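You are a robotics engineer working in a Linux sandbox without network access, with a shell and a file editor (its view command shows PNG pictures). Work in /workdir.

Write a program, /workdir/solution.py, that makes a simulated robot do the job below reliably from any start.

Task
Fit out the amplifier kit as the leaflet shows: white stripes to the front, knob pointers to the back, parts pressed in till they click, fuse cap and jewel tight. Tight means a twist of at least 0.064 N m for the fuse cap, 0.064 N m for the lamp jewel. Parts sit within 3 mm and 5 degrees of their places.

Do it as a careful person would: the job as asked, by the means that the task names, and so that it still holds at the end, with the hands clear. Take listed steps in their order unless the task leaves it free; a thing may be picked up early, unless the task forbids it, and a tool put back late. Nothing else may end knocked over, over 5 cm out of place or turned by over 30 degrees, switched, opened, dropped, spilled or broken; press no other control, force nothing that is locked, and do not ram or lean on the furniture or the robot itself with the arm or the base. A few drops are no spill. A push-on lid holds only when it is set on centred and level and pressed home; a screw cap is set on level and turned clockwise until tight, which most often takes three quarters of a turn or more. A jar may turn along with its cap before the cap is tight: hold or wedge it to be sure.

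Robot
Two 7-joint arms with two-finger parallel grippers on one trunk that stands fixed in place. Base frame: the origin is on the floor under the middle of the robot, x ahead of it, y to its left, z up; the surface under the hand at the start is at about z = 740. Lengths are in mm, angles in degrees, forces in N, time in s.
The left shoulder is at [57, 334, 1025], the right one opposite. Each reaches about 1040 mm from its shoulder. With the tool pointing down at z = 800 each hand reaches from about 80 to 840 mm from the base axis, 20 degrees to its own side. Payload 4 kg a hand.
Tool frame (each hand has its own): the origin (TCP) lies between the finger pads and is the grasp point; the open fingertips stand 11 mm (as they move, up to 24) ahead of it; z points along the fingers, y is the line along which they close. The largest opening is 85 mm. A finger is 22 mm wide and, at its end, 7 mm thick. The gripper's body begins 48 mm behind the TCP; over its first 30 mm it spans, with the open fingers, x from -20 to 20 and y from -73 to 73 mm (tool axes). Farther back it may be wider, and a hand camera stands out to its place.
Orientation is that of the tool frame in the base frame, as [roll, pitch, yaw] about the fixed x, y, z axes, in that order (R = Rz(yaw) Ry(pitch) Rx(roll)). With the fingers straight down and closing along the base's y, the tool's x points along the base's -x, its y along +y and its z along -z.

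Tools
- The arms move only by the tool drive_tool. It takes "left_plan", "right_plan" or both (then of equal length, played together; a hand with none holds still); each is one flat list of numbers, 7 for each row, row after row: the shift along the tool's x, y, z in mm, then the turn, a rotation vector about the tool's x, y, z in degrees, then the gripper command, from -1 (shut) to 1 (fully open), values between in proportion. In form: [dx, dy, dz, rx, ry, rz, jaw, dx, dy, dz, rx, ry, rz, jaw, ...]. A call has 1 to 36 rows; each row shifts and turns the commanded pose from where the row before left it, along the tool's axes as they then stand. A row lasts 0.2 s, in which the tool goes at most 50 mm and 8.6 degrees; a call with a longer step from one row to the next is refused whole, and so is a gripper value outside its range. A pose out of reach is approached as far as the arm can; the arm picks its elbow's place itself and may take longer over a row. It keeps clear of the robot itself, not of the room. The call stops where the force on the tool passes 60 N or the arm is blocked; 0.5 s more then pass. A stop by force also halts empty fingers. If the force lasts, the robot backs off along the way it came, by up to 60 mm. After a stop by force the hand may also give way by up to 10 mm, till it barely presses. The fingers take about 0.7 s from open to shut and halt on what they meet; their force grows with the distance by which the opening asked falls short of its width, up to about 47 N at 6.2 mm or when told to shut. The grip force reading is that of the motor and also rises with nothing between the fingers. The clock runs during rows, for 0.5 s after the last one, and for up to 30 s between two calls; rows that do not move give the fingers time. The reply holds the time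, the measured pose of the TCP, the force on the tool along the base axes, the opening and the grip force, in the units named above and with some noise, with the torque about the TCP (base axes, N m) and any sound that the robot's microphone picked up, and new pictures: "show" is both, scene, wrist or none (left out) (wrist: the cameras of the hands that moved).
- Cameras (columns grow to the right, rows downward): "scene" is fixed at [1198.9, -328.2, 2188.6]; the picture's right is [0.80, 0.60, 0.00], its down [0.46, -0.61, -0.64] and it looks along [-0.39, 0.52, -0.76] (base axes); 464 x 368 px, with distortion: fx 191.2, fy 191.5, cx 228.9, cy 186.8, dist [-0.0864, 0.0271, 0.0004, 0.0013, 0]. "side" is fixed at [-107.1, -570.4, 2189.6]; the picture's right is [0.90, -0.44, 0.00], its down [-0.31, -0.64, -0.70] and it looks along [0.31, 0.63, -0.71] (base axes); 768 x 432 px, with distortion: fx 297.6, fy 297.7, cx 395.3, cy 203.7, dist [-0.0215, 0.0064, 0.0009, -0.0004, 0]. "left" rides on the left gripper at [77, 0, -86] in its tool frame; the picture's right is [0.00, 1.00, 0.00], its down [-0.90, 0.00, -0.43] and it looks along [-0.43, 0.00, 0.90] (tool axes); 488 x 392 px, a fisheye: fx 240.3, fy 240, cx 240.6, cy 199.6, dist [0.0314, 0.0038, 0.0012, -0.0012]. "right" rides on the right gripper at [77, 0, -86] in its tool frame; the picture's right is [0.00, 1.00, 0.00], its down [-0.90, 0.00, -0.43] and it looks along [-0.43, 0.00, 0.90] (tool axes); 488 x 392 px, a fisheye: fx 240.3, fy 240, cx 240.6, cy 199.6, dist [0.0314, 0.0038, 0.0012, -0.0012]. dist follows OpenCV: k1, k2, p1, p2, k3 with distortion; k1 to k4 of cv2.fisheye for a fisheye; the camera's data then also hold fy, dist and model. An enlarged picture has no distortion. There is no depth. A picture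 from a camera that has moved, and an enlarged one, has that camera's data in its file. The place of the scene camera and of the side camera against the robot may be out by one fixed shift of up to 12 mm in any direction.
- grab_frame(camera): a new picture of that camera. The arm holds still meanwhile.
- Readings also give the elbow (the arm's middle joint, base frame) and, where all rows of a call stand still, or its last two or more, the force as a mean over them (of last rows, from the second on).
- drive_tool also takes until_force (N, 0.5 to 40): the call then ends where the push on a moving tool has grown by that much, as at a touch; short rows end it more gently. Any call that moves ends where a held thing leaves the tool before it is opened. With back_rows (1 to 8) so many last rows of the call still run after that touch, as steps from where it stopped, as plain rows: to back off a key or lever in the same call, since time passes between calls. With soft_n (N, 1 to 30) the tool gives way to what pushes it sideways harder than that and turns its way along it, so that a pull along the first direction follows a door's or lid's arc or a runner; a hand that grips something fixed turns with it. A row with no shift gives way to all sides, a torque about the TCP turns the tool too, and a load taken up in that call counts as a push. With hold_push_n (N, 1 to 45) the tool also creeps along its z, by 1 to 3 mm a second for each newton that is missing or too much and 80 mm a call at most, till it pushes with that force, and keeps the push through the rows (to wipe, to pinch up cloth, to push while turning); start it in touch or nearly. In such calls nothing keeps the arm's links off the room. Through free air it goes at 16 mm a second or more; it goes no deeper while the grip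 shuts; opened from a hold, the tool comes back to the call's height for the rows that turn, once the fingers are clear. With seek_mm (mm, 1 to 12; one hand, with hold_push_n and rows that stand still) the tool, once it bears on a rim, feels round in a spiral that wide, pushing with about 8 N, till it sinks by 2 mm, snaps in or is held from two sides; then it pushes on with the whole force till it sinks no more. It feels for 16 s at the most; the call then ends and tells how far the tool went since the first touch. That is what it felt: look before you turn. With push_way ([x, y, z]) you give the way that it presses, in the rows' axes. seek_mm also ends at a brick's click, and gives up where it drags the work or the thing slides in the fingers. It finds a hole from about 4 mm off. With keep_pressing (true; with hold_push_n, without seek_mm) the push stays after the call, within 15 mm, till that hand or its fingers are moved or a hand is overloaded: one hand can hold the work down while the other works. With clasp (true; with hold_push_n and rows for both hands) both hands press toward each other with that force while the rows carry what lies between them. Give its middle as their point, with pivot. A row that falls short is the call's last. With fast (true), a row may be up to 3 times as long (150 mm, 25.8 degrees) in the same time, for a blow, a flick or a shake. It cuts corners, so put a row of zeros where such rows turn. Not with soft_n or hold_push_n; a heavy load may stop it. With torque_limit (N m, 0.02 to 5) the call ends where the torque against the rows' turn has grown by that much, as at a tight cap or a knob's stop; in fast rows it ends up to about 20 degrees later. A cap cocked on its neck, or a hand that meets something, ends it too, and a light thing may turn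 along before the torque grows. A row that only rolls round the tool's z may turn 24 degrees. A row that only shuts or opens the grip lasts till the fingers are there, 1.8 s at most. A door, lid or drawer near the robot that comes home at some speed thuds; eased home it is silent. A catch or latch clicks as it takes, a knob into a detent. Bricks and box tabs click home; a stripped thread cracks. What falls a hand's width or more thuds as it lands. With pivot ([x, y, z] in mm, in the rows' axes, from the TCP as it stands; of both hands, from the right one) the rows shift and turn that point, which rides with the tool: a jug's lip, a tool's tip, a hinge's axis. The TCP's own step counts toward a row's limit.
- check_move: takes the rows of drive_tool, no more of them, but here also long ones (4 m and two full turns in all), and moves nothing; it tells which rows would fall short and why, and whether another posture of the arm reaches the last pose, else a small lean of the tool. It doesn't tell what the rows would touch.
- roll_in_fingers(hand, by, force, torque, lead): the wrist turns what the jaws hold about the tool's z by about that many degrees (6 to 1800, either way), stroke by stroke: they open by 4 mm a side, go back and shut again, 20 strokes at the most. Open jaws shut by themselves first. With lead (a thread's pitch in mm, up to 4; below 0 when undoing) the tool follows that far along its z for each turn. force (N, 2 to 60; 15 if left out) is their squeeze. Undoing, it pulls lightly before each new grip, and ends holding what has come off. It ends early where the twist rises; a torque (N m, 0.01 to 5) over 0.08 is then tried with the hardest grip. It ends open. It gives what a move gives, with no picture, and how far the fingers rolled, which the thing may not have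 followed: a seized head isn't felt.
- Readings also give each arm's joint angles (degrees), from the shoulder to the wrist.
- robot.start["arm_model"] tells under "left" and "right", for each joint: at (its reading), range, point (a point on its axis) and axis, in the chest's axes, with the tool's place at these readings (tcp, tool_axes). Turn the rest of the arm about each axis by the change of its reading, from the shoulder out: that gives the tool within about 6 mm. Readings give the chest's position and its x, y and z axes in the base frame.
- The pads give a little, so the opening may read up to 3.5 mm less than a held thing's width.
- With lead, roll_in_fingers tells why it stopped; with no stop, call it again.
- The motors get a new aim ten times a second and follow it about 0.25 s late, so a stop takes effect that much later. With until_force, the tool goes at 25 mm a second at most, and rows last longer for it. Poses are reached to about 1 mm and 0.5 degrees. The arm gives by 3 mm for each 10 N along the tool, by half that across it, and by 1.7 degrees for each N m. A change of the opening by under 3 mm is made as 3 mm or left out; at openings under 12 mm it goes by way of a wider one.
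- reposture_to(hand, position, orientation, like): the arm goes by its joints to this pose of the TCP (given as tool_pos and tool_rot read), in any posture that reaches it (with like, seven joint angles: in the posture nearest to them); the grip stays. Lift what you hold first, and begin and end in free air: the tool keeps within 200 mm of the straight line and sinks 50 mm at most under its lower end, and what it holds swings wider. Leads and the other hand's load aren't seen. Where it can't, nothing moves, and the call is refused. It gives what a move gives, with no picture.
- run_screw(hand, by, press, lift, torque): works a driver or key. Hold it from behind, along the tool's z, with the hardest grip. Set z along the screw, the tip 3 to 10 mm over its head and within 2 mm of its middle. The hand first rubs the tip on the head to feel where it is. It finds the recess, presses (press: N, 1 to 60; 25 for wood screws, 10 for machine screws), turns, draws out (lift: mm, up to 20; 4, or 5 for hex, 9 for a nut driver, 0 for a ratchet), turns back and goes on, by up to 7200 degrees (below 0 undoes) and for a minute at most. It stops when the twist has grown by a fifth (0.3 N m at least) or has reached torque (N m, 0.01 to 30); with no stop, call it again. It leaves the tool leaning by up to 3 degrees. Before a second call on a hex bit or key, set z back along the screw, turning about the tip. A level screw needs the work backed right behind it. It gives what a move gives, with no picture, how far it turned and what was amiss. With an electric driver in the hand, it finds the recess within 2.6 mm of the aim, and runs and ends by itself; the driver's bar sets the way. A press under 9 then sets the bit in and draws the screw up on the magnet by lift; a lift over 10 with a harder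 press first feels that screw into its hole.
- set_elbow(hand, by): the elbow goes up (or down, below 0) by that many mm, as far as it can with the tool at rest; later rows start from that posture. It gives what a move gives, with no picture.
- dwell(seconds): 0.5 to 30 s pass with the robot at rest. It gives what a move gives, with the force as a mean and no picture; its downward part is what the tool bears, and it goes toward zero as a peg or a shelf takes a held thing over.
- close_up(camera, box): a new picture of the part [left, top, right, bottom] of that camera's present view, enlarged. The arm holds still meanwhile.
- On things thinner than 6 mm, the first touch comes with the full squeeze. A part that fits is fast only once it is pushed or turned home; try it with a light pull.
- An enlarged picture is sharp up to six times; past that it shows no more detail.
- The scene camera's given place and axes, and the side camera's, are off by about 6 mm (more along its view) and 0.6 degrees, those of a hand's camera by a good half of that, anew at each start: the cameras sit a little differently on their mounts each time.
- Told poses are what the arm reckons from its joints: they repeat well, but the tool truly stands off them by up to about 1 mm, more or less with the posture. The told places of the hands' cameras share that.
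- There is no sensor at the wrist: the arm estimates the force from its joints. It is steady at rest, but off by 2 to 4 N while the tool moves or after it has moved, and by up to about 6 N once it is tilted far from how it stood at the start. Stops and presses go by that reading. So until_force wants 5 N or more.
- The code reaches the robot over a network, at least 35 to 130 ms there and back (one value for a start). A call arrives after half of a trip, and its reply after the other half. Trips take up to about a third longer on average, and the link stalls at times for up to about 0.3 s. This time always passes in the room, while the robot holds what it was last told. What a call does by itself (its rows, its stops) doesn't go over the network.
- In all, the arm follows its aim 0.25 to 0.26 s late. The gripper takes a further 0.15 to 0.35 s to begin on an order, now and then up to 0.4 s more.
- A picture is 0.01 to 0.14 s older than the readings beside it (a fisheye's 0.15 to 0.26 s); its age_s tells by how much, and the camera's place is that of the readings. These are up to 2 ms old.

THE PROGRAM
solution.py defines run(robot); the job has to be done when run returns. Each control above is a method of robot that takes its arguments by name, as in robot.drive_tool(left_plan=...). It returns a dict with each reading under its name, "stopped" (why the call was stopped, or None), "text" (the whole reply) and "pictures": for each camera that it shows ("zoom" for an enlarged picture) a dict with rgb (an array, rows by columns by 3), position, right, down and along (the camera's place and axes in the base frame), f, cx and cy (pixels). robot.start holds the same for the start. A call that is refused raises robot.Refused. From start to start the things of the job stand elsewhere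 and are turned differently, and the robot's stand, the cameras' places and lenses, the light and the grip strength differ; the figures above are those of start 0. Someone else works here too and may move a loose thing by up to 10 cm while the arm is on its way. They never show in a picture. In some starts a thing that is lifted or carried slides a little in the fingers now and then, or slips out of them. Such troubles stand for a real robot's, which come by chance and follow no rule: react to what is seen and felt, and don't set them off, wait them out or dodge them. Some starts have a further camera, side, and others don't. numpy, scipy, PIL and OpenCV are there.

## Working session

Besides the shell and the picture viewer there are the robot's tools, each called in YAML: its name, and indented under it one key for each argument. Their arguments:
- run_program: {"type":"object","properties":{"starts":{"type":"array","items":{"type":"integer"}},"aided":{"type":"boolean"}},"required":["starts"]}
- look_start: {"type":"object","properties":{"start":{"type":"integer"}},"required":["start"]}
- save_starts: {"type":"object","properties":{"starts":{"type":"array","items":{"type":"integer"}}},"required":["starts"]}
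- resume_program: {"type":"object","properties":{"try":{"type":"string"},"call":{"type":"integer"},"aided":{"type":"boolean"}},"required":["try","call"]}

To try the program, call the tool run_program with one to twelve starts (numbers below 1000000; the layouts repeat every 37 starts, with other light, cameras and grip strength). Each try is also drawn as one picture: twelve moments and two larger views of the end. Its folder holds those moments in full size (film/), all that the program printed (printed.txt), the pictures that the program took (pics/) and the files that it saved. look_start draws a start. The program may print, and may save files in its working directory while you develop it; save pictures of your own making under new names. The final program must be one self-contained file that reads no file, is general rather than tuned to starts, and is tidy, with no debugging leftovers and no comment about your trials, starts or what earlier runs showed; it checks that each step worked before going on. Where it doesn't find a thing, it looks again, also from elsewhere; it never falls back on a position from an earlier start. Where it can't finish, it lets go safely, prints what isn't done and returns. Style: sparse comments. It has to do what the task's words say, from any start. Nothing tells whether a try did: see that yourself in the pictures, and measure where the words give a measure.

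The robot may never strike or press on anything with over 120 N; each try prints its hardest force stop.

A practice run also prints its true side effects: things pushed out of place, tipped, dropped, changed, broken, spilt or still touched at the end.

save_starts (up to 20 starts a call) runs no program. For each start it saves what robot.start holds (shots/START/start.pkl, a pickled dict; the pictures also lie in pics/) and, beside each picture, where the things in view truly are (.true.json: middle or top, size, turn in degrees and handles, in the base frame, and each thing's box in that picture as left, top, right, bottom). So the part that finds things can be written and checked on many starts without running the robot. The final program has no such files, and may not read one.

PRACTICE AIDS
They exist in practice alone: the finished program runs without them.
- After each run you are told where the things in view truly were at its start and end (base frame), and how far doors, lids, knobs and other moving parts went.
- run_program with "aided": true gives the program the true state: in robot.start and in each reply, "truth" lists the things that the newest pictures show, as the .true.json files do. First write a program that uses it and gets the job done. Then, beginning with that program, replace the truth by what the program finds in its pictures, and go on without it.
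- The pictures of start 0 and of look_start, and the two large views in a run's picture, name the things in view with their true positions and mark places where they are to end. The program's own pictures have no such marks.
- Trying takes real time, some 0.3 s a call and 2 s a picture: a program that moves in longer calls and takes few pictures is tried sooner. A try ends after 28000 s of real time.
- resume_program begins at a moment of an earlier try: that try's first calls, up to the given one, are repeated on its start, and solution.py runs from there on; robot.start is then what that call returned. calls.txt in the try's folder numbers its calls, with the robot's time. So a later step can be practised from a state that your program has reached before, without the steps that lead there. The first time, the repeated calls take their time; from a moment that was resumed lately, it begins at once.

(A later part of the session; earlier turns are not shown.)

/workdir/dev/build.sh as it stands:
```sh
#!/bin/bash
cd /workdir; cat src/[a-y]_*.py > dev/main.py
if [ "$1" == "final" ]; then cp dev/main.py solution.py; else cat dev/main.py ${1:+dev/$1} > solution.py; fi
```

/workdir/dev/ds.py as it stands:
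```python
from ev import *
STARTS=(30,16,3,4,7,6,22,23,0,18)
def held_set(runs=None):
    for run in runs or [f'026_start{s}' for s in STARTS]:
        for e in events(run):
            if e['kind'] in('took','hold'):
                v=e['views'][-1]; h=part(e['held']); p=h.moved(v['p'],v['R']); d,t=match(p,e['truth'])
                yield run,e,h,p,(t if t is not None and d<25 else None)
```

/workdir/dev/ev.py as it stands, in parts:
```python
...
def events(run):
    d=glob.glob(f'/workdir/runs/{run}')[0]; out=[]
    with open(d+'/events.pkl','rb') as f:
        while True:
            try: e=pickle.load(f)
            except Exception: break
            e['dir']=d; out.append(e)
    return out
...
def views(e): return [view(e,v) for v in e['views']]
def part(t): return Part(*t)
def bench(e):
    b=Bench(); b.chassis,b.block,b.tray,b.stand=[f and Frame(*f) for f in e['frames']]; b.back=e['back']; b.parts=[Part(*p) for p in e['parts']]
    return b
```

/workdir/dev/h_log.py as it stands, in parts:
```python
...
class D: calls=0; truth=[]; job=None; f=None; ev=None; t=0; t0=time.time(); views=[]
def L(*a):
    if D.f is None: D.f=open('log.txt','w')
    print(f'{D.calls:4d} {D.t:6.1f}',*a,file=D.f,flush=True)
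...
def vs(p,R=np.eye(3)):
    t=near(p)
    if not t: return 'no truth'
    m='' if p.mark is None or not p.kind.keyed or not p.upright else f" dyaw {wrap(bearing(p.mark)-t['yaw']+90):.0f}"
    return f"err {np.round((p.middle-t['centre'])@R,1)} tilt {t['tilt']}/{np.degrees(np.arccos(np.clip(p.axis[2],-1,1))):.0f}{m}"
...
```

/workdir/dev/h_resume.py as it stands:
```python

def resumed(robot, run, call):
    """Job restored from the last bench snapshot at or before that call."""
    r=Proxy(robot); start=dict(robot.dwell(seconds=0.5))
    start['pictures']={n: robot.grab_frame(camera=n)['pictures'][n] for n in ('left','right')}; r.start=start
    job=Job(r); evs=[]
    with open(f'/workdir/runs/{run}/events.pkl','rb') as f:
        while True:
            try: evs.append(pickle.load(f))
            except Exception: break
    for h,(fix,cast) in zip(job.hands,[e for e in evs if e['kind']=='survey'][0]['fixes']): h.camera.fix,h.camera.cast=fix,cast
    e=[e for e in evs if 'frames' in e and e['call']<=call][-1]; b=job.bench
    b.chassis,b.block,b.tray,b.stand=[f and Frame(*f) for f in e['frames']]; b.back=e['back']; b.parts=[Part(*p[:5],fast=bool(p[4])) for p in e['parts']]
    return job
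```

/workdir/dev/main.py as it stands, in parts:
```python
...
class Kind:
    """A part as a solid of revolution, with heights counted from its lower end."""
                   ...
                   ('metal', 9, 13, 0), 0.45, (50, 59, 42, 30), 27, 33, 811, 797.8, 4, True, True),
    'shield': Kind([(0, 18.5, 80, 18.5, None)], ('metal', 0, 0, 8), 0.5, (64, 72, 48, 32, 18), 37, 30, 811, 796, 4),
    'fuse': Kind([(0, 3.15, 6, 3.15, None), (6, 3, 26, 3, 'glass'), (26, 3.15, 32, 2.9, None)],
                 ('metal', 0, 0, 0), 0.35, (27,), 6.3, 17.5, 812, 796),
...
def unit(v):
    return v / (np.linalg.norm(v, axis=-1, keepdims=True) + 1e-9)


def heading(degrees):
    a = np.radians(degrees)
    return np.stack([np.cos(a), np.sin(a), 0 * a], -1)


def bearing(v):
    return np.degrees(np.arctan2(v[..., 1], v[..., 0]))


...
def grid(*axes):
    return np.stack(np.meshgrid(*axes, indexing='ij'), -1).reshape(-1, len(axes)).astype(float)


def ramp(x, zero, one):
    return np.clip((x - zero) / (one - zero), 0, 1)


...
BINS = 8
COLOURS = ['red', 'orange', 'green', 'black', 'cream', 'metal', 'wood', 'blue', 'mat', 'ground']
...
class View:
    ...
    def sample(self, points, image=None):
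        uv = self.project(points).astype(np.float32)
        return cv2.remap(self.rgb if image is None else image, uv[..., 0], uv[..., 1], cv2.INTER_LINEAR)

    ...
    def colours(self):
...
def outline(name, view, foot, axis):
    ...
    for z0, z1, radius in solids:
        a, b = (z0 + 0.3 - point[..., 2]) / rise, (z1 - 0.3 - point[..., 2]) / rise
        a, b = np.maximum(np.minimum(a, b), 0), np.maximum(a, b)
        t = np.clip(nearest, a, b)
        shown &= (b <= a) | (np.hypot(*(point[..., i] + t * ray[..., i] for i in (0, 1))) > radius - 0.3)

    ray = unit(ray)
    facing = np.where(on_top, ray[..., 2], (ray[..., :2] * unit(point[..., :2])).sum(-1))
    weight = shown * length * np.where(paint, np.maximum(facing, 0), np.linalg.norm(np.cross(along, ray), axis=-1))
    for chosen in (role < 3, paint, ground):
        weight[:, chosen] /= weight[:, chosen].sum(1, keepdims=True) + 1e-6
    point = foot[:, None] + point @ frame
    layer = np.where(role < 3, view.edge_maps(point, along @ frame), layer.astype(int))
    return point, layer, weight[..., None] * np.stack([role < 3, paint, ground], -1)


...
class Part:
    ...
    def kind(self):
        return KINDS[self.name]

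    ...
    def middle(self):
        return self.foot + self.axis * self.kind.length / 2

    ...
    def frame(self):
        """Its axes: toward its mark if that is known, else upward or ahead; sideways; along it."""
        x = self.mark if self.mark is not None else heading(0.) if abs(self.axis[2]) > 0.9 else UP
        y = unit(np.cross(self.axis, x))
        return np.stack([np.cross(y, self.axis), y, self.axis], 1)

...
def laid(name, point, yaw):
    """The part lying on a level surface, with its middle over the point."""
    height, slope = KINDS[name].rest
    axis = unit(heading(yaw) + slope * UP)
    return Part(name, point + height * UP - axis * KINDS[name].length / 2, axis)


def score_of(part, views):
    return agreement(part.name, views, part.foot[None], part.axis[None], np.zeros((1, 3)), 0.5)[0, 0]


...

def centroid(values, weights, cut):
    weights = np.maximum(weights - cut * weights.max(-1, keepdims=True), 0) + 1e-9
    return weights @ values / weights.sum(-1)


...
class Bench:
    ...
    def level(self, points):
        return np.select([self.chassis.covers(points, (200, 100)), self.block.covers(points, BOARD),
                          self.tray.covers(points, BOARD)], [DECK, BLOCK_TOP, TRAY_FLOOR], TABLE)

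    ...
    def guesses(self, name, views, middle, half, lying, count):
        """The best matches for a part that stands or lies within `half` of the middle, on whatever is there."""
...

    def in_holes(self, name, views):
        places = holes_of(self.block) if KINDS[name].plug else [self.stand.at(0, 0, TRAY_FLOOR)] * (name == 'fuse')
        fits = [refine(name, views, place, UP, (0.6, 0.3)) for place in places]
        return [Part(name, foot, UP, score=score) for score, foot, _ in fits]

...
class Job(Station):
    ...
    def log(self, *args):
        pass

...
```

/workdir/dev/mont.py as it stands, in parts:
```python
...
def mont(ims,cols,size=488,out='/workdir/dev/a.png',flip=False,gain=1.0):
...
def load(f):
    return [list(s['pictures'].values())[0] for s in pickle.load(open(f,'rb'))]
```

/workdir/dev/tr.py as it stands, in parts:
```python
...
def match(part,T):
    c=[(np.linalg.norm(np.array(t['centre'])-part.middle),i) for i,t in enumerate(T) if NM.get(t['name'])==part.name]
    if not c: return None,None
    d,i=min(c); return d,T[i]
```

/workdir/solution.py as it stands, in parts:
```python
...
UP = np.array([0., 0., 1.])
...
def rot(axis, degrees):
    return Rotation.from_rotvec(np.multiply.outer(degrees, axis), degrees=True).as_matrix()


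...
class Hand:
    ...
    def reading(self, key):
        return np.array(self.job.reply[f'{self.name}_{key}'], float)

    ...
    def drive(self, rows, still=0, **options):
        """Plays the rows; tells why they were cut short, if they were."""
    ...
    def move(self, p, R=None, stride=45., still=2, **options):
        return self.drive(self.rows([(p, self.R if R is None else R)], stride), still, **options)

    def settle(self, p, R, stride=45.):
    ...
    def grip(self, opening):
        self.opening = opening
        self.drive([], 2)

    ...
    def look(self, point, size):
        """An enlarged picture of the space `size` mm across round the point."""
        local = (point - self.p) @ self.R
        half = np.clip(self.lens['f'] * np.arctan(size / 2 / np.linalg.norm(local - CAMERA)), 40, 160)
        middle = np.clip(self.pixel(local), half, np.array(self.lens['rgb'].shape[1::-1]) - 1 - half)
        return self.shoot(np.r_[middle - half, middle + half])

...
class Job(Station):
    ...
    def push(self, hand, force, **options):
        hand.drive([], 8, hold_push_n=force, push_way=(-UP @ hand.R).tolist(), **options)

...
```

View /workdir/dev/a.png

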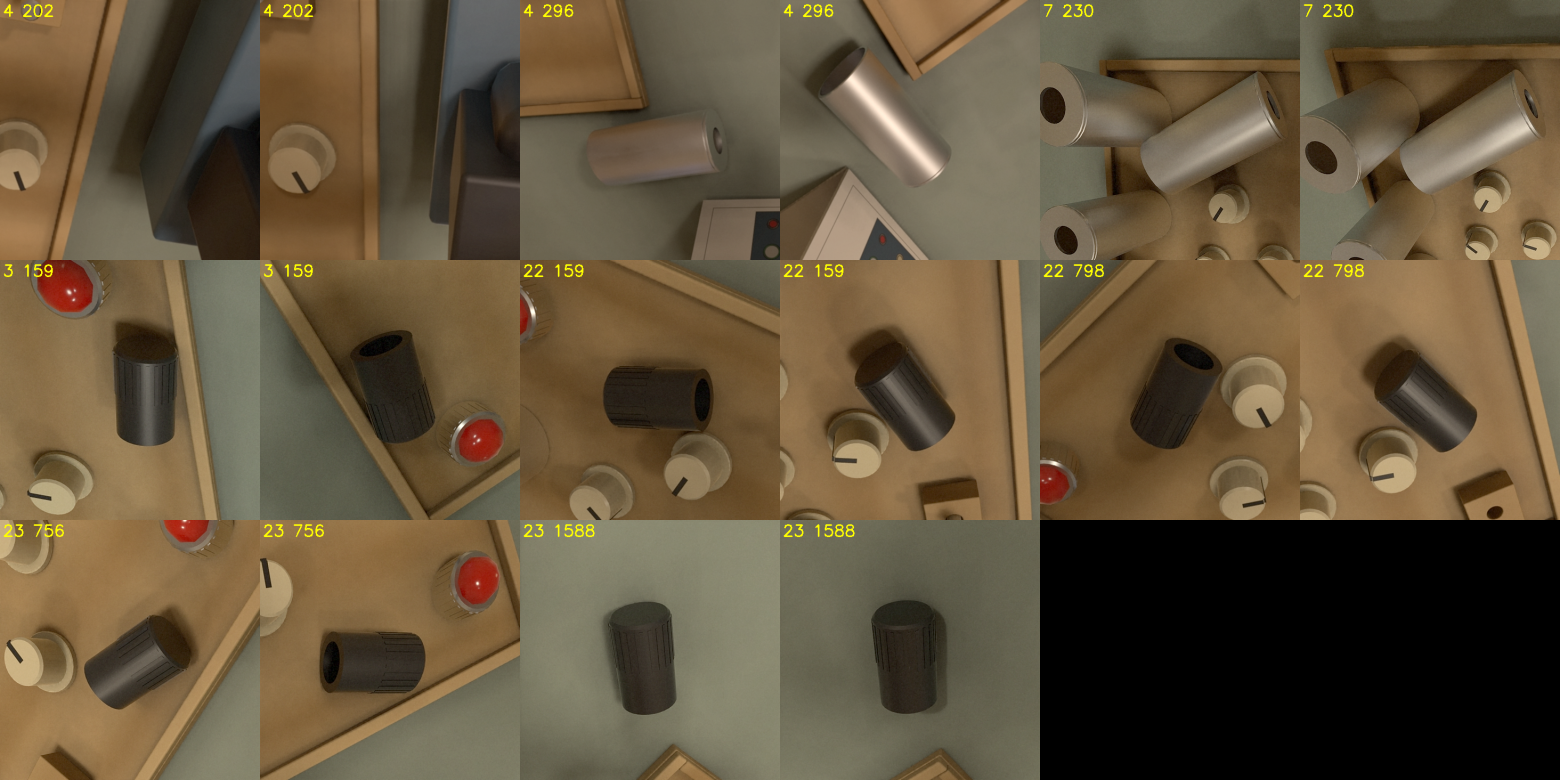

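```bash
cd /workdir/dev; cat > t20.py <<'EOF'
from ds import *
import collections
R=collections.defaultdict(list)
for s in STARTS:
    for e in events(f'026_start{s}'):
        if e['kind'] not in('examine','reach'): continue
        p=part(e['part'] if e['kind']=='examine' else e['fit'])
        if p.name!='shield': continue
        d,t=match(p,e['truth']); true=t is not None and d<10
        for v in views(e):
            a=np.radians(np.linspace(-40,40,5)); out=unit(np.cross(np.cross(p.axis,v.eye-p.middle),p.axis)); side=np.cross(p.axis,out)
            P=p.foot+np.linspace(10,70,7)[:,None,None]*p.axis+18.5*(np.cos(a)[:,None]*out+np.sin(a)[:,None]*side)
            R[p.upright,true].append([v.sample(P,v.colours[COLOURS.index(c)]).mean()/255 for c in ('metal','ground','mat','wood','cream','black','blue')])
for k,a in R.items(): print(k,len(a),np.percentile(a,[10,50,90],axis=0))
EOF
python t20.py
```

```text
(np.True_, np.True_) 70 [[0.   0.48 0.   0.44 0.03 0.13 0.  ]
 [0.07 0.75 0.01 0.73 0.08 0.29 0.  ]
 [0.34 0.97 0.06 0.97 0.25 0.59 0.  ]]
(np.False_, np.False_) 60 [[0.06 0.07 0.   0.   0.   0.01 0.  ]
 [0.21 0.84 0.08 0.2  0.05 0.08 0.  ]
 [0.77 0.99 0.84 0.87 0.3  0.3  0.19]]
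(np.False_, np.True_) 13 [[0.62 0.06 0.02 0.01 0.15 0.   0.  ]
 [0.8  0.14 0.1  0.02 0.33 0.04 0.  ]
 [0.93 0.23 0.16 0.15 0.42 0.11 0.  ]]
(np.True_, np.False_) 4 [[0.   0.19 0.   0.07 0.   0.01 0.  ]
 [0.1  0.56 0.2  0.16 0.04 0.04 0.  ]
 [0.2  0.86 0.72 0.44 0.08 0.35 0.  ]]
```

```bash
cd /workdir; python - <<'EOF'
s=open('/workdir/src/a_base.py').read()
s=s.replace("Kind([(0, 18.5, 80, 18.5, None)]","Kind([(0, 18.5, 80, 18.5, 'metal')]")
s=s.replace("Kind([(0, 3.15, 6, 3.15, None), (6, 3, 26, 3, 'glass'), (26, 3.15, 32, 2.9, None)]","Kind([(0, 3.15, 6, 3.15, 'metal'), (6, 3, 26, 3, 'glass'), (26, 3.15, 32, 2.9, 'metal')]")
open('/workdir/src/a_base.py','w').write(s)
s=open('/workdir/src/b_vision.py').read()
s=s.replace("""    weight = shown * length""","""    mirror = ~on_top & (layer == BINS + COLOURS.index('metal'))
    facing = np.where(mirror, ramp(facing, 0.6, 0.9), facing)
    weight = shown * length""")
open('/workdir/src/b_vision.py','w').write(s)
s=open('/workdir/src/c_find.py').read()
s=s.replace('''def centroid(values''','''def reversed_part(part):
    return replace(part, foot=part.top, axis=-part.axis)


def hollow_way_round(part, views):
    """The shield has a dark hole in its top and the cap in its lower end: turns the part to agree with that."""
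    votes = 0.
    for end, sign in ((part, 1), (reversed_part(part), -1)):
        rings = np.array([4.5, (8 + part.kind.radius) / 2])[:, None, None] * heading(np.arange(0., 360, 15))
        for view in views:
            facing = unit(view.eye - end.top) @ end.axis
            light = np.log(cv2.GaussianBlur(view.rgb.mean(-1, np.float32), (0, 0), 1) + 8)
            inner, outer = np.median([view.sample(end.top + rings @ end.frame.T + k * end.axis, light)
                                      for k in np.arange(-2, 2.1, 0.5)], -1).T
            votes += sign * ramp(facing, 0.2, 0.6) * np.clip((outer - inner).max() - 0.25, -0.25, 0.4)
    return part if (votes > 0) == (part.name == 'shield') else reversed_part(part)


def centroid(values''')
s=s.replace('''    def in_holes(self''','''    def settled(self, guess, views):
        """The pose and score of a guessed part, from close pictures of it."""
        name, steps = guess.name, (3, 1.5, 0.6, 0.3)
        starts = [guess]
        if not guess.upright:
            starts = [laid(name, np.r_[part.middle[:2], self.level(part.middle)], bearing(part.axis) + turn)
                      for part in [guess] + self.guesses(name, views, guess.middle, 16, True, 1) for turn in (0, 180)]
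        fits = [(fit.score - 0.15 * free, fit) for free in (False, True)
                for fit in (fitted(start, views, steps, free) for start in starts)]
        part = max(fits, key=lambda fit: fit[0])[1]
        if not part.upright:    # a long straight edge fits as well further along
            part.score -= 0.5 * max(score_of(replace(part, foot=part.foot + k * part.kind.length * part.axis), views)
                                    for k in (-0.7, 0.7))
        return hollow_way_round(part, views) if name in ('shield', 'cap') else part

    def in_holes(self''')
open('/workdir/src/c_find.py','w').write(s)
EOF
dev/build.sh h_log.py; cd dev; cat > t21.py <<'EOF'
from ds import *
import main
for s in map(int,sys.argv[1:]):
    E=events(f'026_start{s}'); b=None; seen=set()
    for e in E:
        if 'frames' in e: b=bench(e)
        if e['kind']!='examine': continue
        g=part(e['guess']); key=(g.name,*(g.middle[:2]//25))
        if key in seen or (s in(30,16,4) and g.name not in('shield','fuse')): continue
        seen.add(key); V=views(e); t0=time.time(); p=b.settled(g,V); d,t=match(p,e['truth'])
        if p.score<0.45 and not (t is not None and d<15): continue
        err=(p.middle-t['centre']).round(1) if t is not None and d<25 else '-'
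        way=f"{p.axis@heading(t['yaw']+(0 if p.name=='shield' else 90)):.2f}" if t is not None and d<25 and t['tilt']>45 else ''
        print(s,e['call'],p.name[:4],'U' if p.upright else 'L',f"{e['score']:.2f}->{p.score:.2f} raw {score_of(p,V):.2f}",p.middle.round(),f'{bearing(p.axis):.0f} {p.axis[2]:.2f}',err,way,flush=True)
EOF
(python t21.py 4 7 3 0 > /tmp/a.txt & python t21.py 6 22 23 18 30 > /tmp/b.txt; wait); cat /tmp/a.txt /tmp/b.txt
```

```text
4 162 fuse L 1.13->0.66 raw 0.99 [809. 438. 749.] 3 0.00 - 
4 240 shie U 1.36->1.36 raw 1.36 [ 595. -469.  784.] 0 1.00 [-0.5  0.8 -1.5] 
4 248 shie U 1.33->1.33 raw 1.33 [ 662. -470.  786.] 0 1.00 [-0.5  1.5 -0.3] 
4 260 shie U 1.38->1.38 raw 1.38 [ 663. -404.  784.] 0 1.00 [-0.3  0.9 -2.4] 
4 296 shie L 1.02->1.27 raw 1.43 [ 721. -297.  757.] 95 -0.01 [-1.3  0.9 -1. ] -1.00
4 965 shie L 0.66->1.22 raw 1.26 [ 439. -366.  758.] -1 -0.00 [-1.7  1.5 -0.5] -0.01
4 993 shie L 1.08->1.07 raw 1.24 [ 439. -367.  758.] 179 -0.00 [-1.9  1.  -0.5] 0.00
4 1036 shie L 0.95->1.20 raw 1.39 [ 440. -368.  757.] 179 -0.01 [-1.3  0.3 -2.3] 0.00
4 1105 shie L 0.58->1.08 raw 1.14 [ 447. -392.  755.] 165 0.00 [-0.6  2.1 -3.8] 0.01
4 1118 shie L 0.63->1.27 raw 1.41 [ 447. -394.  757.] -16 -0.00 [-1.2  0.5 -1.7] -0.01
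4 1148 shie L 0.63->1.34 raw 1.42 [ 447. -394.  756.] -15 -0.03 [-0.6 -0.1 -2.9] -0.01
4 1374 fuse L 1.07->0.59 raw 1.02 [809. 400. 749.] 176 0.00 - 
4 1498 shie L 0.78->1.21 raw 1.40 [ 447. -393.  757.] 164 -0.00 [-1.1  1.  -2.3] 0.00
7 171 prea L 1.53->1.37 raw 1.42 [589. 247. 754.] -110 -0.03 [-0.1  0.7  0.4] -0.98
7 193 shie L 0.61->0.52 raw 0.63 [881.  41. 758.] 90 0.00 - 
7 206 prea L 1.40->1.36 raw 1.41 [702. 384. 752.] 11 -0.10 [-0.5  0.  -2. ] -0.98
7 230 shie L 0.71->1.13 raw 1.45 [ 715. -518.  764.] -153 0.00 [-0.3  0.4  0.5] -1.00
7 701 prea L 1.28->1.23 raw 1.30 [434. 243. 754.] 60 -0.03 [-0.4 -0.2  0.4] -0.98
7 995 shie U 1.05->1.05 raw 1.05 [ 770. -530.  786.] 0 1.00 [-0.1  0.1  0. ] 
3 159 cap L 1.64->1.44 raw 1.62 [ 528. -482.  758.] -102 -0.00 - 
3 177 prea L 1.41->1.37 raw 1.41 [491. 322. 750.] -122 0.05 [-0.1 -0.3 -3.5] 1.00
3 833 cap L 1.82->1.82 raw 1.82 [ 321. -158.  758.] -180 -1.00 - 
0 139 capa U 1.35->1.35 raw 1.35 [661. 479. 777.] 0 1.00 [0.8 0.  0. ] 
0 145 prea L 1.60->1.56 raw 1.60 [567. 531. 753.] 172 0.05 [-0.8  0.9 -0.8] -0.98
6 219 outp L 1.28->1.11 raw 1.29 [730. 320. 759.] 94 -0.05 [ 0.4 -0.7  0.5] 1.00
6 229 prea L 1.49->1.46 raw 1.51 [494. 254. 753.] -81 -0.11 [ 0.5  0.7 -1.4] -0.97
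6 1295 knob U 1.07->1.07 raw 1.07 [ 572. -433.  755.] 0 1.00 - 
22 159 cap L 1.54->1.43 raw 1.55 [ 658. -309.  758.] -66 -0.00 - 
22 173 prea L 1.34->1.30 raw 1.34 [766. 509. 754.] 4 -0.03 [-1.3  0.   0.4] -0.98
22 187 prea L 1.38->1.33 raw 1.38 [586. 453. 754.] 65 -0.03 [-1.3  0.1  0.4] -0.98
23 174 outp L 0.97->1.05 raw 1.13 [812. 283. 760.] -43 -0.05 [-1.7  0.8  2. ] 1.00
23 756 cap L 1.77->1.61 raw 1.69 [ 657. -276.  758.] -113 -0.00 - 
23 1214 jewe U 0.77->0.77 raw 0.77 [790.  73. 806.] 0 1.00 - 
23 1238 cap L 0.42->0.49 raw 0.61 [762. 209. 808.] 88 0.00 - 
23 1283 cap L 0.26->0.46 raw 0.62 [829.  45. 761.] 93 0.37 - 
23 1292 outp L 0.38->0.46 raw 0.52 [836.  26. 758.] -89 0.00 - 
23 1588 cap L 1.71->1.56 raw 1.74 [ 579. -145.  752.] -37 -0.00 - 
23 1601 knob U 0.93->0.93 raw 0.93 [ 797. -299.  755.] 0 1.00 [-0.7 -0.8  0. ] 
23 1613 outp L 0.50->0.47 raw 0.55 [878. -55. 758.] 95 0.00 - 
18 138 prea L 1.47->1.43 raw 1.50 [540. 351. 754.] -88 -0.03 [-0.2 -0.3  0.4] -0.98
18 152 prea L 1.55->1.46 raw 1.55 [539. 491. 753.] -84 -0.12 [-0.1  0.9 -1.1] -0.97
18 627 prea L 1.04->0.95 raw 1.04 [424. 281. 754.] -3 -0.03 [-0.5 -1.2  0.4] -1.00
18 1087 cap U 1.29->1.29 raw 1.29 [ 600. -279.  764.] 0 1.00 - 
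18 1316 jewe U 1.12->1.12 raw 1.12 [ 609. -324.  756.] 0 1.00 - 
18 1499 knob U 1.02->1.02 raw 1.02 [ 629. -234.  755.] 0 1.00 - 
18 1576 knob U 1.15->1.15 raw 1.15 [ 658. -180.  755.] 0 1.00 [-1.8 -0.4  0. ] 
18 1644 knob U 0.97->0.97 raw 0.97 [ 672. -220.  755.] 0 1.00 [-2.3  0.6  0. ] 
18 1709 knob U 1.00->1.00 raw 1.00 [ 666. -266.  755.] 0 1.00 - 
30 154 fuse L 1.21->0.81 raw 1.39 [768.  44. 743.] 90 0.00 - 
30 177 shie U 1.64->1.64 raw 1.64 [ 704. -278.  786.] 0 1.00 [-0.2  0.5 -0.3] 
30 191 shie U 1.64->1.64 raw 1.64 [ 628. -405.  785.] 0 1.00 [ 1.1  1.2 -0.6] 
30 202 shie U 1.57->1.57 raw 1.57 [ 699. -344.  786.] 0 1.00 [ 0.9  0.9 -0.3] 
30 227 shie L 0.62->0.70 raw 0.68 [805. 161. 758.] 1 0.13 - 
30 815 shie U 1.53->1.53 raw 1.53 [ 694. -410.  786.] 0 1.00 [ 0.8  1.1 -0.3] 
30 874 fuse L 1.13->0.62 raw 1.09 [792. 140. 743.] -94 0.00 - 
30 941 fuse L 1.09->0.65 raw 1.16 [793. 136. 743.] -93 0.00 - 
```

```bash
cd /workdir/dev; cat > t22.py <<'EOF'
from ds import *
import os
def cases():
    if os.path.exists('hw.pkl'): return pickle.load(open('hw.pkl','rb'))
    out=[]
    for s,calls in ((4,(296,965,993,1036,1105,1118,1148,1498,240)),(7,(230,995)),(3,(159,833)),(22,(159,798)),(23,(756,1588)),(18,(1087,))):
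        for e in events(f'026_start{s}'):
            if 'frames' in e: b=bench(e)
            if e['kind']=='examine' and e['call'] in calls: out.append((s,dict(e,truth=None),b.settled(part(e['guess']),views(e))))
    pickle.dump(out,open('hw.pkl','wb')); return out
ims=[]
for s,e,p in cases():
    for v in views(e):
        for end in (p,reversed_part(p)):
            f=unit(v.eye-end.top)@end.axis
            if f<0.15: continue
            g=np.arange(-1.3,1.3,0.02)*p.kind.radius; F=end.frame
            a=v.sample(end.top+g[::-1,None,None]*F[:,0]+g[None,:,None]*F[:,1]); a=np.clip((a/255.)**0.6*290,0,255).astype(np.uint8)
            cv2.putText(a,f"{s} {e['call']} {'top' if end is p else 'low'} {f:.1f}",(1,10),0,0.36,(255,255,0)); ims.append(a)
mont(ims,12,130)
EOF
python t22.py
```

```text
(no output)
```

View /workdir/dev/a.png

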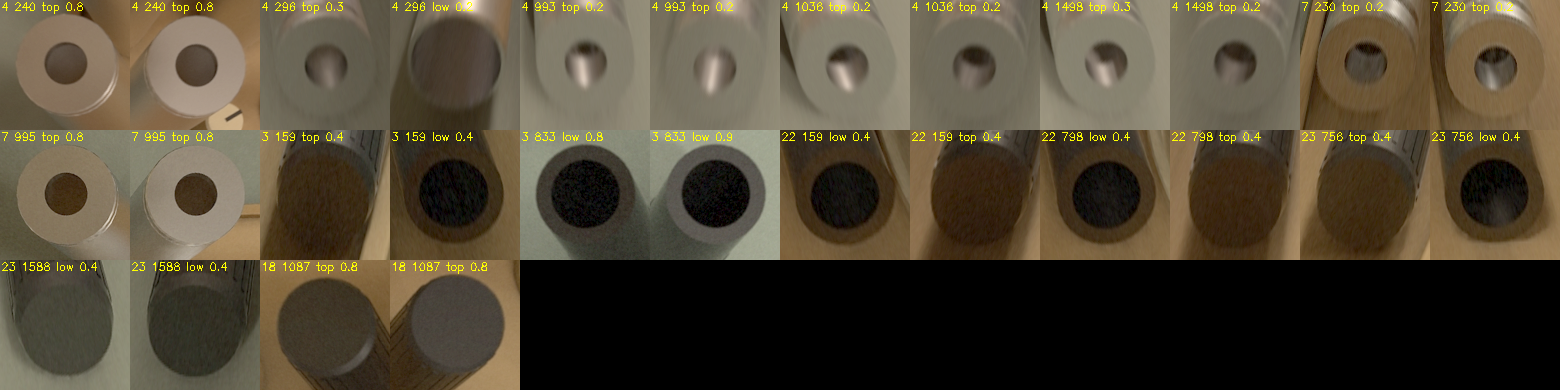

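```bash
cd /workdir; python - <<'EOF'
s=open('/workdir/src/c_find.py').read()
a=s.index('def hollow_way_round'); b=s.index('def centroid')
s=s[:a]+'''def has_hole(part, view):
    """Whether the picture shows the ring of a hole in the part's upper end."""
    rings = np.array([7., 9.])[:, None, None] * heading(np.arange(0., 360, 10))
    shifts = grid([0], np.arange(-2, 2.1, 0.5), np.arange(-4, 4.1, 0.25))
    logs = view.logs(12)
    inner, outer = (view.sample(part.top + (shifts[:, None] + ring) @ part.frame.T, logs) for ring in rings)
    return np.percentile(np.linalg.norm(outer - inner, axis=-1), 25, axis=1).max()


'''+s[b:]
s=s.replace("""        fits = [(fit.score - 0.15 * free, fit) for free in (False, True)
                for fit in (fitted(start, views, steps, free) for start in starts)]
        part = max(fits, key=lambda fit: fit[0])[1]
""","""        fits = [(fitted(start, views, steps), 0) for start in starts]
        for start in starts:    # it may rest on something
            fit = fitted(start, views, steps, True)
            if fit.middle[2] > start.middle[2] + 4:
                fits.append((fit, 0.15))
        part = max(fits, key=lambda fit: fit[0].score - fit[1])[0]
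""").replace("        return hollow_way_round(part, views) if name in ('shield', 'cap') else part\n","        return part\n")
open('/workdir/src/c_find.py','w').write(s)
EOF
dev/build.sh h_log.py; cd dev; python - <<'EOF'
from ds import *
for s,e,p in pickle.load(open('hw.pkl','rb')):
    print(s,e['call'],p.name,[f"{'top' if end is p else 'low'} {unit(v.eye-end.top)@end.axis:.1f} {has_hole(end,v):.2f}" for v in views(e) for end in (p,reversed_part(p)) if unit(v.eye-end.top)@end.axis>0.1])
EOF
```

```text
4 240 shield ['top 0.8 1.23', 'top 0.8 1.68']
4 296 shield ['top 0.3 0.36', 'low 0.2 0.06']
4 965 shield []
4 993 shield ['top 0.2 0.44', 'top 0.2 0.16']
4 1036 shield ['top 0.2 0.43', 'top 0.2 0.37']
4 1105 shield []
4 1118 shield []
4 1148 shield []
4 1498 shield ['top 0.3 0.38', 'top 0.2 0.49']
7 230 shield ['top 0.2 0.23', 'top 0.2 0.49']
7 995 shield ['top 0.8 1.73', 'top 0.8 2.11']
3 159 cap ['top 0.4 0.11', 'low 0.4 0.70']
3 833 cap ['low 0.8 1.18', 'low 0.9 1.95']
22 159 cap ['low 0.4 0.90', 'top 0.4 0.11']
22 798 cap ['low 0.4 0.98', 'top 0.4 0.09']
23 756 cap ['top 0.4 0.11', 'low 0.4 1.04']
23 1588 cap ['low 0.4 0.05', 'low 0.4 0.07']
18 1087 cap ['top 0.8 0.07', 'top 0.8 0.05']
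```

```bash
cd /workdir; cat > dev/x_a.py <<'EOF'

def run(robot):
    job=resumed(robot,'026_start0',526); b=job.bench; h=job.hands[0]
    part=[p for p in b.parts if p.home==('preamp',90,-4)][0]
    def st(tag):
        L(tag,h.p,'F',h.reading('wrist_force'),'w',h.width,job.heard); job.heard=''
    def tr(tag):
        h.look(part.middle,260); L(tag,vs(part),[(t['centre'],t['yaw'],t['tilt']) for t in D.truth if 'chassis' in t['name']])
    def probe(a,axis=1):
        P=[];F=[]
        for k in (a,-2*a,a):
            h.drive([np.eye(6)[axis]*k],2); P.append(h.p@h.R[:,axis]); F.append(h.reading('wrist_force')@h.R[:,axis])
        L('probe',a,axis,'travel',round(P[0]-P[1],2),'F',np.array(F),job.heard); job.heard=''
    R=h.R; h.opening=35
    h.move(np.array([553.8,-68.1,857.]),R,until_force=8); h.grip(0); st('grip'); p=h.p
    h.move(part.foot+rot(UP,8)@(p-part.foot),rot(UP,8)@R); st('turned'); tr('turned'); R=h.R; p=h.p
    probe(3); probe(4); probe(4,0)
    job.push(h,45); st('pushed'); h.drive([],2); st('still'); h.drive([],3); st('still'); h.grip(35); st('open'); tr('open')
    h.settle(p,R); h.grip(0); st('grip')
    for k in range(8):
        h.drive([np.r_[4*UP@h.R,0,0,0]],2); st(f'pull {k}')
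        if h.p[2]>p[2]+6: break
    tr('pulled'); h.settle(p+25*UP,R); probe(4); h.settle(p+25*UP+np.r_[0,4,0],R)
    h.move(h.p-30*UP,stride=2.5,until_force=8); st('rim'); h.drive([],2); st('still'); probe(4); h.drive([np.r_[1.5*UP@h.R,0,0,0]],2); st('lifted'); probe(4); tr('rim')
    h.settle(p+25*UP,R); h.move(h.p-35*UP,stride=2.5,until_force=8); st('in'); probe(4); h.drive([np.r_[1.5*UP@h.R,0,0,0]],2); st('lifted'); probe(4); tr('in')
    job.push(h,30); st('pushed'); h.grip(35); st('open'); h.move(h.p+80*UP,stride=12); tr('end')
EOF
dev/build.sh h_log.py; cat dev/h_resume.py dev/x_a.py >> solution.py
```

```text
(no output)
```

resume_program:
  try: "026_start0"
  call: 525
  aided: true

```text
start 0: the program ran to its end; ended at 871 s after 62 calls; force stops 0; side effects: none; picture: runs/028_start0/film.png
truly, at the start (base frame, mm): amplifier chassis middle [559.0, 22.0, 799.0], turned -90.0 degrees; output valve middle [708.0, 417.0, 795.0], turned -66.0 degrees; output valve middle [717.0, 286.0, 795.0], turned -121.0 degrees; rectifier valve middle [713.0, 352.0, 797.0], turned -36.0 degrees; plug-in capacitor middle [660.0, 479.0, 777.0], turned 90.0 degrees; plug-in capacitor middle [652.0, 281.0, 782.0], turned -56.0 degrees; preamp valve middle [647.0, 347.0, 781.0], turned -136.0 degrees; preamp valve middle [568.0, 530.0, 754.0], turned -110.0 degrees; preamp valve middle [581.0, 342.0, 781.0], turned -46.0 degrees; preamp valve middle [586.0, 276.0, 781.0], turned -111.0 degrees; valve shield middle [714.0, -234.0, 786.0], turned -89.0 degrees; valve shield middle [715.0, -300.0, 786.0], turned -89.0 degrees; valve shield middle [716.0, -366.0, 786.0], turned -89.0 degrees; valve shield middle [650.0, -366.0, 786.0],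 turned -89.0 degrees; control knob middle [650.0, -230.0, 755.0], turned -64.0 degrees; control knob middle [660.0, -272.0, 755.0], turned -129.0 degrees
truly, at the end (base frame, mm): amplifier chassis middle [559.0, 22.0, 799.0], turned -90.0 degrees; mains fuse middle [582.0, -235.0, 762.0], turned -89.0 degrees; output valve middle [623.0, -50.0, 847.0], turned -94.0 degrees; output valve middle [623.0, 22.0, 847.0], turned -91.0 degrees; rectifier valve middle [624.0, 94.0, 850.0], turned -90.0 degrees; plug-in capacitor middle [550.0, -138.0, 835.0], turned -91.0 degrees; plug-in capacitor middle [552.0, 182.0, 835.0], turned -91.0 degrees; preamp valve middle [555.0, -8.0, 834.0], turned -90.0 degrees; preamp valve middle [554.0, -68.0, 834.0], turned -90.0 degrees; preamp valve middle [555.0, 52.0, 834.0], turned -92.0 degrees; preamp valve middle [556.0, 112.0, 834.0], turned -91.0 degrees; valve shield middle [714.0, -234.0, 786.0], turned -89.0 degrees; valve shield middle [715.0, -300.0, 786.0], turned -89.0 degrees; valve shield middle [716.0, -366.0, 786.0], turned -89.0 degrees; valve shield middle [650.0, -366.0, 786.0], turned -89.0 degrees; control knob middle [650.0, -230.0, 755.0], turned -64.0 degrees
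```

```bash
cd /workdir; grep -v "  drive" runs/028_start0/log.txt | cut -c1-140
```

```text
   2  799.6 grip [553.9 -67.9 857.5] F [-3.4  0.8  2. ] w 26.7 
   3  801.0 turned [553.7 -68.5 857.4] F [-2.6 -0.5  0.3] w 26.7 pop
   4  801.0 turned err [-1.6  0.4  0.8] tilt 1/0 dyaw -0 [([559.0, 22.0, 799.0], -90.0, 0)]
   7  804.6 probe 3 1 travel -10.98 F [-2.37  5.3   2.87] 
  10  808.2 probe 4 1 travel -15.08 F [-5.26  8.08  3.7 ] 
  13  811.8 probe 4 0 travel -7.78 F [-0.11  7.25  3.53] 
  14  813.9 pushed [553.6 -68.2 857.3] F [-14.3  10.   45.4] w 26.7 snap
  15  814.9 still [553.6 -68.2 857.3] F [-14.4  10.   45.3] w 26.7 
  16  816.1 still [553.5 -68.2 857.3] F [-14.3  10.   45.3] w 26.7 
  17  818.4 open [553.5 -68.1 857.2] F [-2.6 -1.1  0.5] w 35.1 
  18  818.4 open err [-0.6  0.4 -0.2] tilt 0/0 dyaw -0 [([559.0, 22.0, 799.0], -90.0, 0)]
  22  823.6 grip [554.4 -67.7 857.4] F [-1.9  0.6  2.5] w 26.7 
  23  824.8 pull 0 [554.3 -67.7 857.4] F [ 1.6 -0.7 -4.2] w 26.7 
  24  826.0 pull 1 [554.3 -67.7 857.4] F [ 3.2 -2.1 -9.8] w 26.7 
  25  827.2 pull 2 [553.6 -68.5 869.2] F [-2.2 -0.1  0.5] w 26.7 pop
  26  827.2 pulled err [ -0.6   0.4 -11.2] tilt 1/0 dyaw -0 [([559.0, 22.0, 799.0], -90.0, 0)]
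  32  834.4 probe 4 1 travel 15.54 F [-0.52  2.31  0.5 ] 
  36  841.6 rim [553.8 -67.2 858.8] F [-1.3 -0.2  2. ] w 26.7 
  37  842.6 still [553.9 -67.2 858.8] F [-1.4 -0.2  1.8] w 26.7 
  40  846.2 probe 4 1 travel -14.85 F [-5.92  5.19 -0.28] 
  41  847.4 lifted [554.1 -67.3 860. ] F [-0.6 -1.9 -2. ] w 26.7 
  44  850.9 probe 4 1 travel -15.79 F [-6.34  6.27  1.27] 
  45  850.9 rim err [-0.6 -0.6 -2.2] tilt 1/0 dyaw -0 [([559.0, 22.0, 799.0], -90.0, 0)]
  47  855.5 in [554.3 -68.2 858.9] F [-2.9  0.3  2.7] w 26.7 
  50  859.0 probe 4 1 travel -16.89 F [-3.77  7.46  0.55] 
  51  860.2 lifted [553.9 -67.7 860.4] F [-2.4 -0.5 -0.6] w 26.7 
  54  863.7 probe 4 1 travel -18.45 F [-3.79  6.68  1.58] 
  55  863.7 in err [-0.6  0.4 -2.2] tilt 1/0 dyaw -0 [([559.0, 22.0, 799.0], -90.0, 0)]
  56  866.0 pushed [554.4 -67.6 857.7] F [-10.5   6.2  29.8] w 26.7 snap
  57  868.2 open [554.4 -67.6 857.6] F [-2.  -2.7 -0.6] w 35.1 
  59  870.6 end err [-0.6  0.4 -0.2] tilt 0/0 dyaw -0 [([559.0, 22.0, 799.0], -90.0, 0)]
```

```bash
cd /workdir; cat > dev/x_a.py <<'EOF'

def run(robot):
    job=resumed(robot,'026_start0',526); b=job.bench; h=job.hands[0]
    part=[p for p in b.parts if p.home==('preamp',90,-4)][0]
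    def st(tag):
        L(tag,h.p,'F',h.reading('wrist_force'),'w',h.width,job.heard); job.heard=''
    def probe(a,axis=1):
        P=[];F=[]; d=h.R[:,axis]
        for k in (a,-2*a,a):
            h.drive([np.eye(6)[axis]*k],2); P.append(h.p@d); F.append(h.reading('wrist_force')@d)
        L('probe',a,axis,'travel',round(P[0]-P[1],2),'F',np.array(F),job.heard); job.heard=''
    def dz(z): h.drive([np.r_[z*UP@h.R,0,0,0]],2); st(f'dz {z}')
    R=h.R; h.opening=35
    h.move(np.array([553.8,-68.1,857.]),R,until_force=8); h.grip(0); st('grip'); p=h.p
    h.move(part.foot+rot(UP,8)@(p-part.foot),rot(UP,8)@R); R=h.R; p=h.p
    job.push(h,45); st('pushed'); dz(-2); dz(-2); dz(-2); dz(10); dz(10); dz(10); dz(10); dz(10); dz(10)
    h.settle(p+25*UP,R); probe(4); h.settle(p+25*UP+np.r_[0,7,0],R)
    h.move(h.p-30*UP,stride=2.5,until_force=8); st('rim'); h.drive([],2); st('still'); dz(1.5); probe(4); probe(4,0)
    h.settle(p+25*UP,R); h.move(h.p-35*UP,stride=2.5,until_force=8); st('in'); dz(1.5); probe(4); probe(4,0)
    job.push(h,10,seek_mm=3); st('seek'); dz(1.5); dz(3); dz(3)
    job.push(h,30); st('pushed'); h.grip(35); st('open'); h.move(h.p+80*UP,stride=12); st('up')
EOF
dev/build.sh h_log.py; cat dev/h_resume.py dev/x_a.py >> solution.py
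```

```text
(no output)
```

resume_program:
  try: "026_start0"
  call: 525
  aided: true

```text
start 0: the program ran to its end; ended at 870 s after 52 calls; force stops 0; side effects: none; picture: runs/029_start0/film.png
truly, at the start (base frame, mm): amplifier chassis middle [559.0, 22.0, 799.0], turned -90.0 degrees; output valve middle [708.0, 417.0, 795.0], turned -66.0 degrees; output valve middle [717.0, 286.0, 795.0], turned -121.0 degrees; rectifier valve middle [713.0, 352.0, 797.0], turned -36.0 degrees; plug-in capacitor middle [660.0, 479.0, 777.0], turned 90.0 degrees; plug-in capacitor middle [652.0, 281.0, 782.0], turned -56.0 degrees; preamp valve middle [647.0, 347.0, 781.0], turned -136.0 degrees; preamp valve middle [568.0, 530.0, 754.0], turned -110.0 degrees; preamp valve middle [581.0, 342.0, 781.0], turned -46.0 degrees; preamp valve middle [586.0, 276.0, 781.0], turned -111.0 degrees; valve shield middle [714.0, -234.0, 786.0], turned -89.0 degrees; valve shield middle [715.0, -300.0, 786.0], turned -89.0 degrees; valve shield middle [716.0, -366.0, 786.0], turned -89.0 degrees; valve shield middle [650.0, -366.0, 786.0], turned -89.0 degrees; control knob middle [650.0, -230.0, 755.0], turned -64.0 degrees; control knob middle [660.0, -272.0, 755.0], turned -129.0 degrees
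truly, at the end (base frame, mm): amplifier chassis middle [559.0, 22.0, 799.0], turned -90.0 degrees; mains fuse middle [582.0, -235.0, 762.0], turned -89.0 degrees; output valve middle [623.0, -50.0, 847.0], turned -94.0 degrees; output valve middle [623.0, 22.0, 847.0], turned -91.0 degrees; rectifier valve middle [624.0, 94.0, 850.0], turned -90.0 degrees; plug-in capacitor middle [550.0, -138.0, 835.0], turned -91.0 degrees; plug-in capacitor middle [552.0, 182.0, 835.0], turned -91.0 degrees; preamp valve middle [555.0, -8.0, 834.0], turned -90.0 degrees; preamp valve middle [554.0, -68.0, 834.0], turned -89.0 degrees; preamp valve middle [555.0, 52.0, 834.0], turned -92.0 degrees; preamp valve middle [556.0, 112.0, 834.0], turned -91.0 degrees; valve shield middle [714.0, -234.0, 786.0], turned -89.0 degrees; valve shield middle [715.0, -300.0, 786.0], turned -89.0 degrees; valve shield middle [716.0, -366.0, 786.0], turned -89.0 degrees; valve shield middle [650.0, -366.0, 786.0], turned -89.0 degrees; control knob middle [650.0, -230.0, 755.0], turned -64.0 degrees
```

```bash
cd /workdir; grep -v "  drive" runs/029_start0/log.txt | cut -c1-140
```

```text
   2  799.6 grip [553.9 -67.9 857.5] F [-3.4  0.8  2. ] w 26.7 
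   4  803.2 pushed [554.1 -68.6 857.1] F [-16.5  12.2  45.2] w 26.7 popsnap
   5  804.4 dz -2 [554.  -68.6 857.1] F [-17.4  13.   47.9] w 26.7 
   6  805.6 dz -2 [554.  -68.6 856. ] F [-17.2  12.9  50.4] w 26.7 
   7  806.8 dz -2 [554.5 -68.4 852.7] F [-17.3  12.4  48.6] w 26.7 
   8  807.9 dz 10 [554.5 -68.4 852.7] F [-13.    8.2  33.6] w 26.7 
   9  809.1 dz 10 [554.5 -68.4 852.7] F [-9.3  4.7 19.9] w 26.7 
  10  810.3 dz 10 [554.2 -68.  852.9] F [-6.   0.3  6.7] w 26.7 
  11  811.5 dz 10 [554.2 -68.  853. ] F [-3.6 -0.1 -4. ] w 26.7 
  12  812.7 dz 10 [554.3 -68.  853. ] F [  0.7  -3.7 -11.1] w 26.7 
  13  813.9 dz 10 [554.5 -68.8 878.5] F [-1.4  0.7 -1.8] w 26.7 pop
  19  821.0 probe 4 1 travel 7.87 F [-0.14  1.51 -1.75] 
  23  827.2 rim [554.3 -61.1 866.2] F [-4.  -2.1  0.1] w 26.7 
  24  828.2 still [554.3 -61.1 866.2] F [-3.8 -2.2 -0.3] w 26.7 
  25  829.3 dz 1.5 [553.7 -61.7 867.8] F [-3.  -0.9 -0.6] w 26.7 
  28  832.9 probe 4 1 travel 7.73 F [-0.12  1.79  0.21] 
  31  836.4 probe 4 0 travel 7.42 F [2.14 3.17 1.92] 
  35  843.7 in [554.4 -68.1 854.1] F [-2.3 -0.1  0.7] w 26.7 
  36  844.9 dz 1.5 [554.5 -67.9 855.1] F [-2.1 -0.8  0.2] w 26.7 
  39  848.4 probe 4 1 travel 2.18 F [-5.16  5.78  1.63] 
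  42  852.1 probe 4 0 travel 1.77 F [-1.4   6.24  3.46] 
  43  860.5 seek [552.7 -67.4 854.7] F [-2.9 -0.6 -0.1] w 26.7 
  44  861.6 dz 1.5 [552.3 -67.6 855. ] F [-1.5  0.6 -0.4] w 26.7 
  45  862.8 dz 3 [551.7 -67.4 859.2] F [-1.8 -0.8 -2.1] w 26.7 
  46  864.0 dz 3 [551.7 -67.5 861.8] F [-3.2 -0.6 -2.3] w 26.7 
  47  866.2 pushed [553.4 -67.9 852.7] F [-6.7  4.6 27.6] w 27.3 snap
  48  867.8 open [553.4 -67.9 852.8] F [-1.9 -0.9  1.2] w 35.6 
  49  870.2 up [552.  -66.5 911.8] F [ 0.2 -0.5 -2.4] w 35.6 
```

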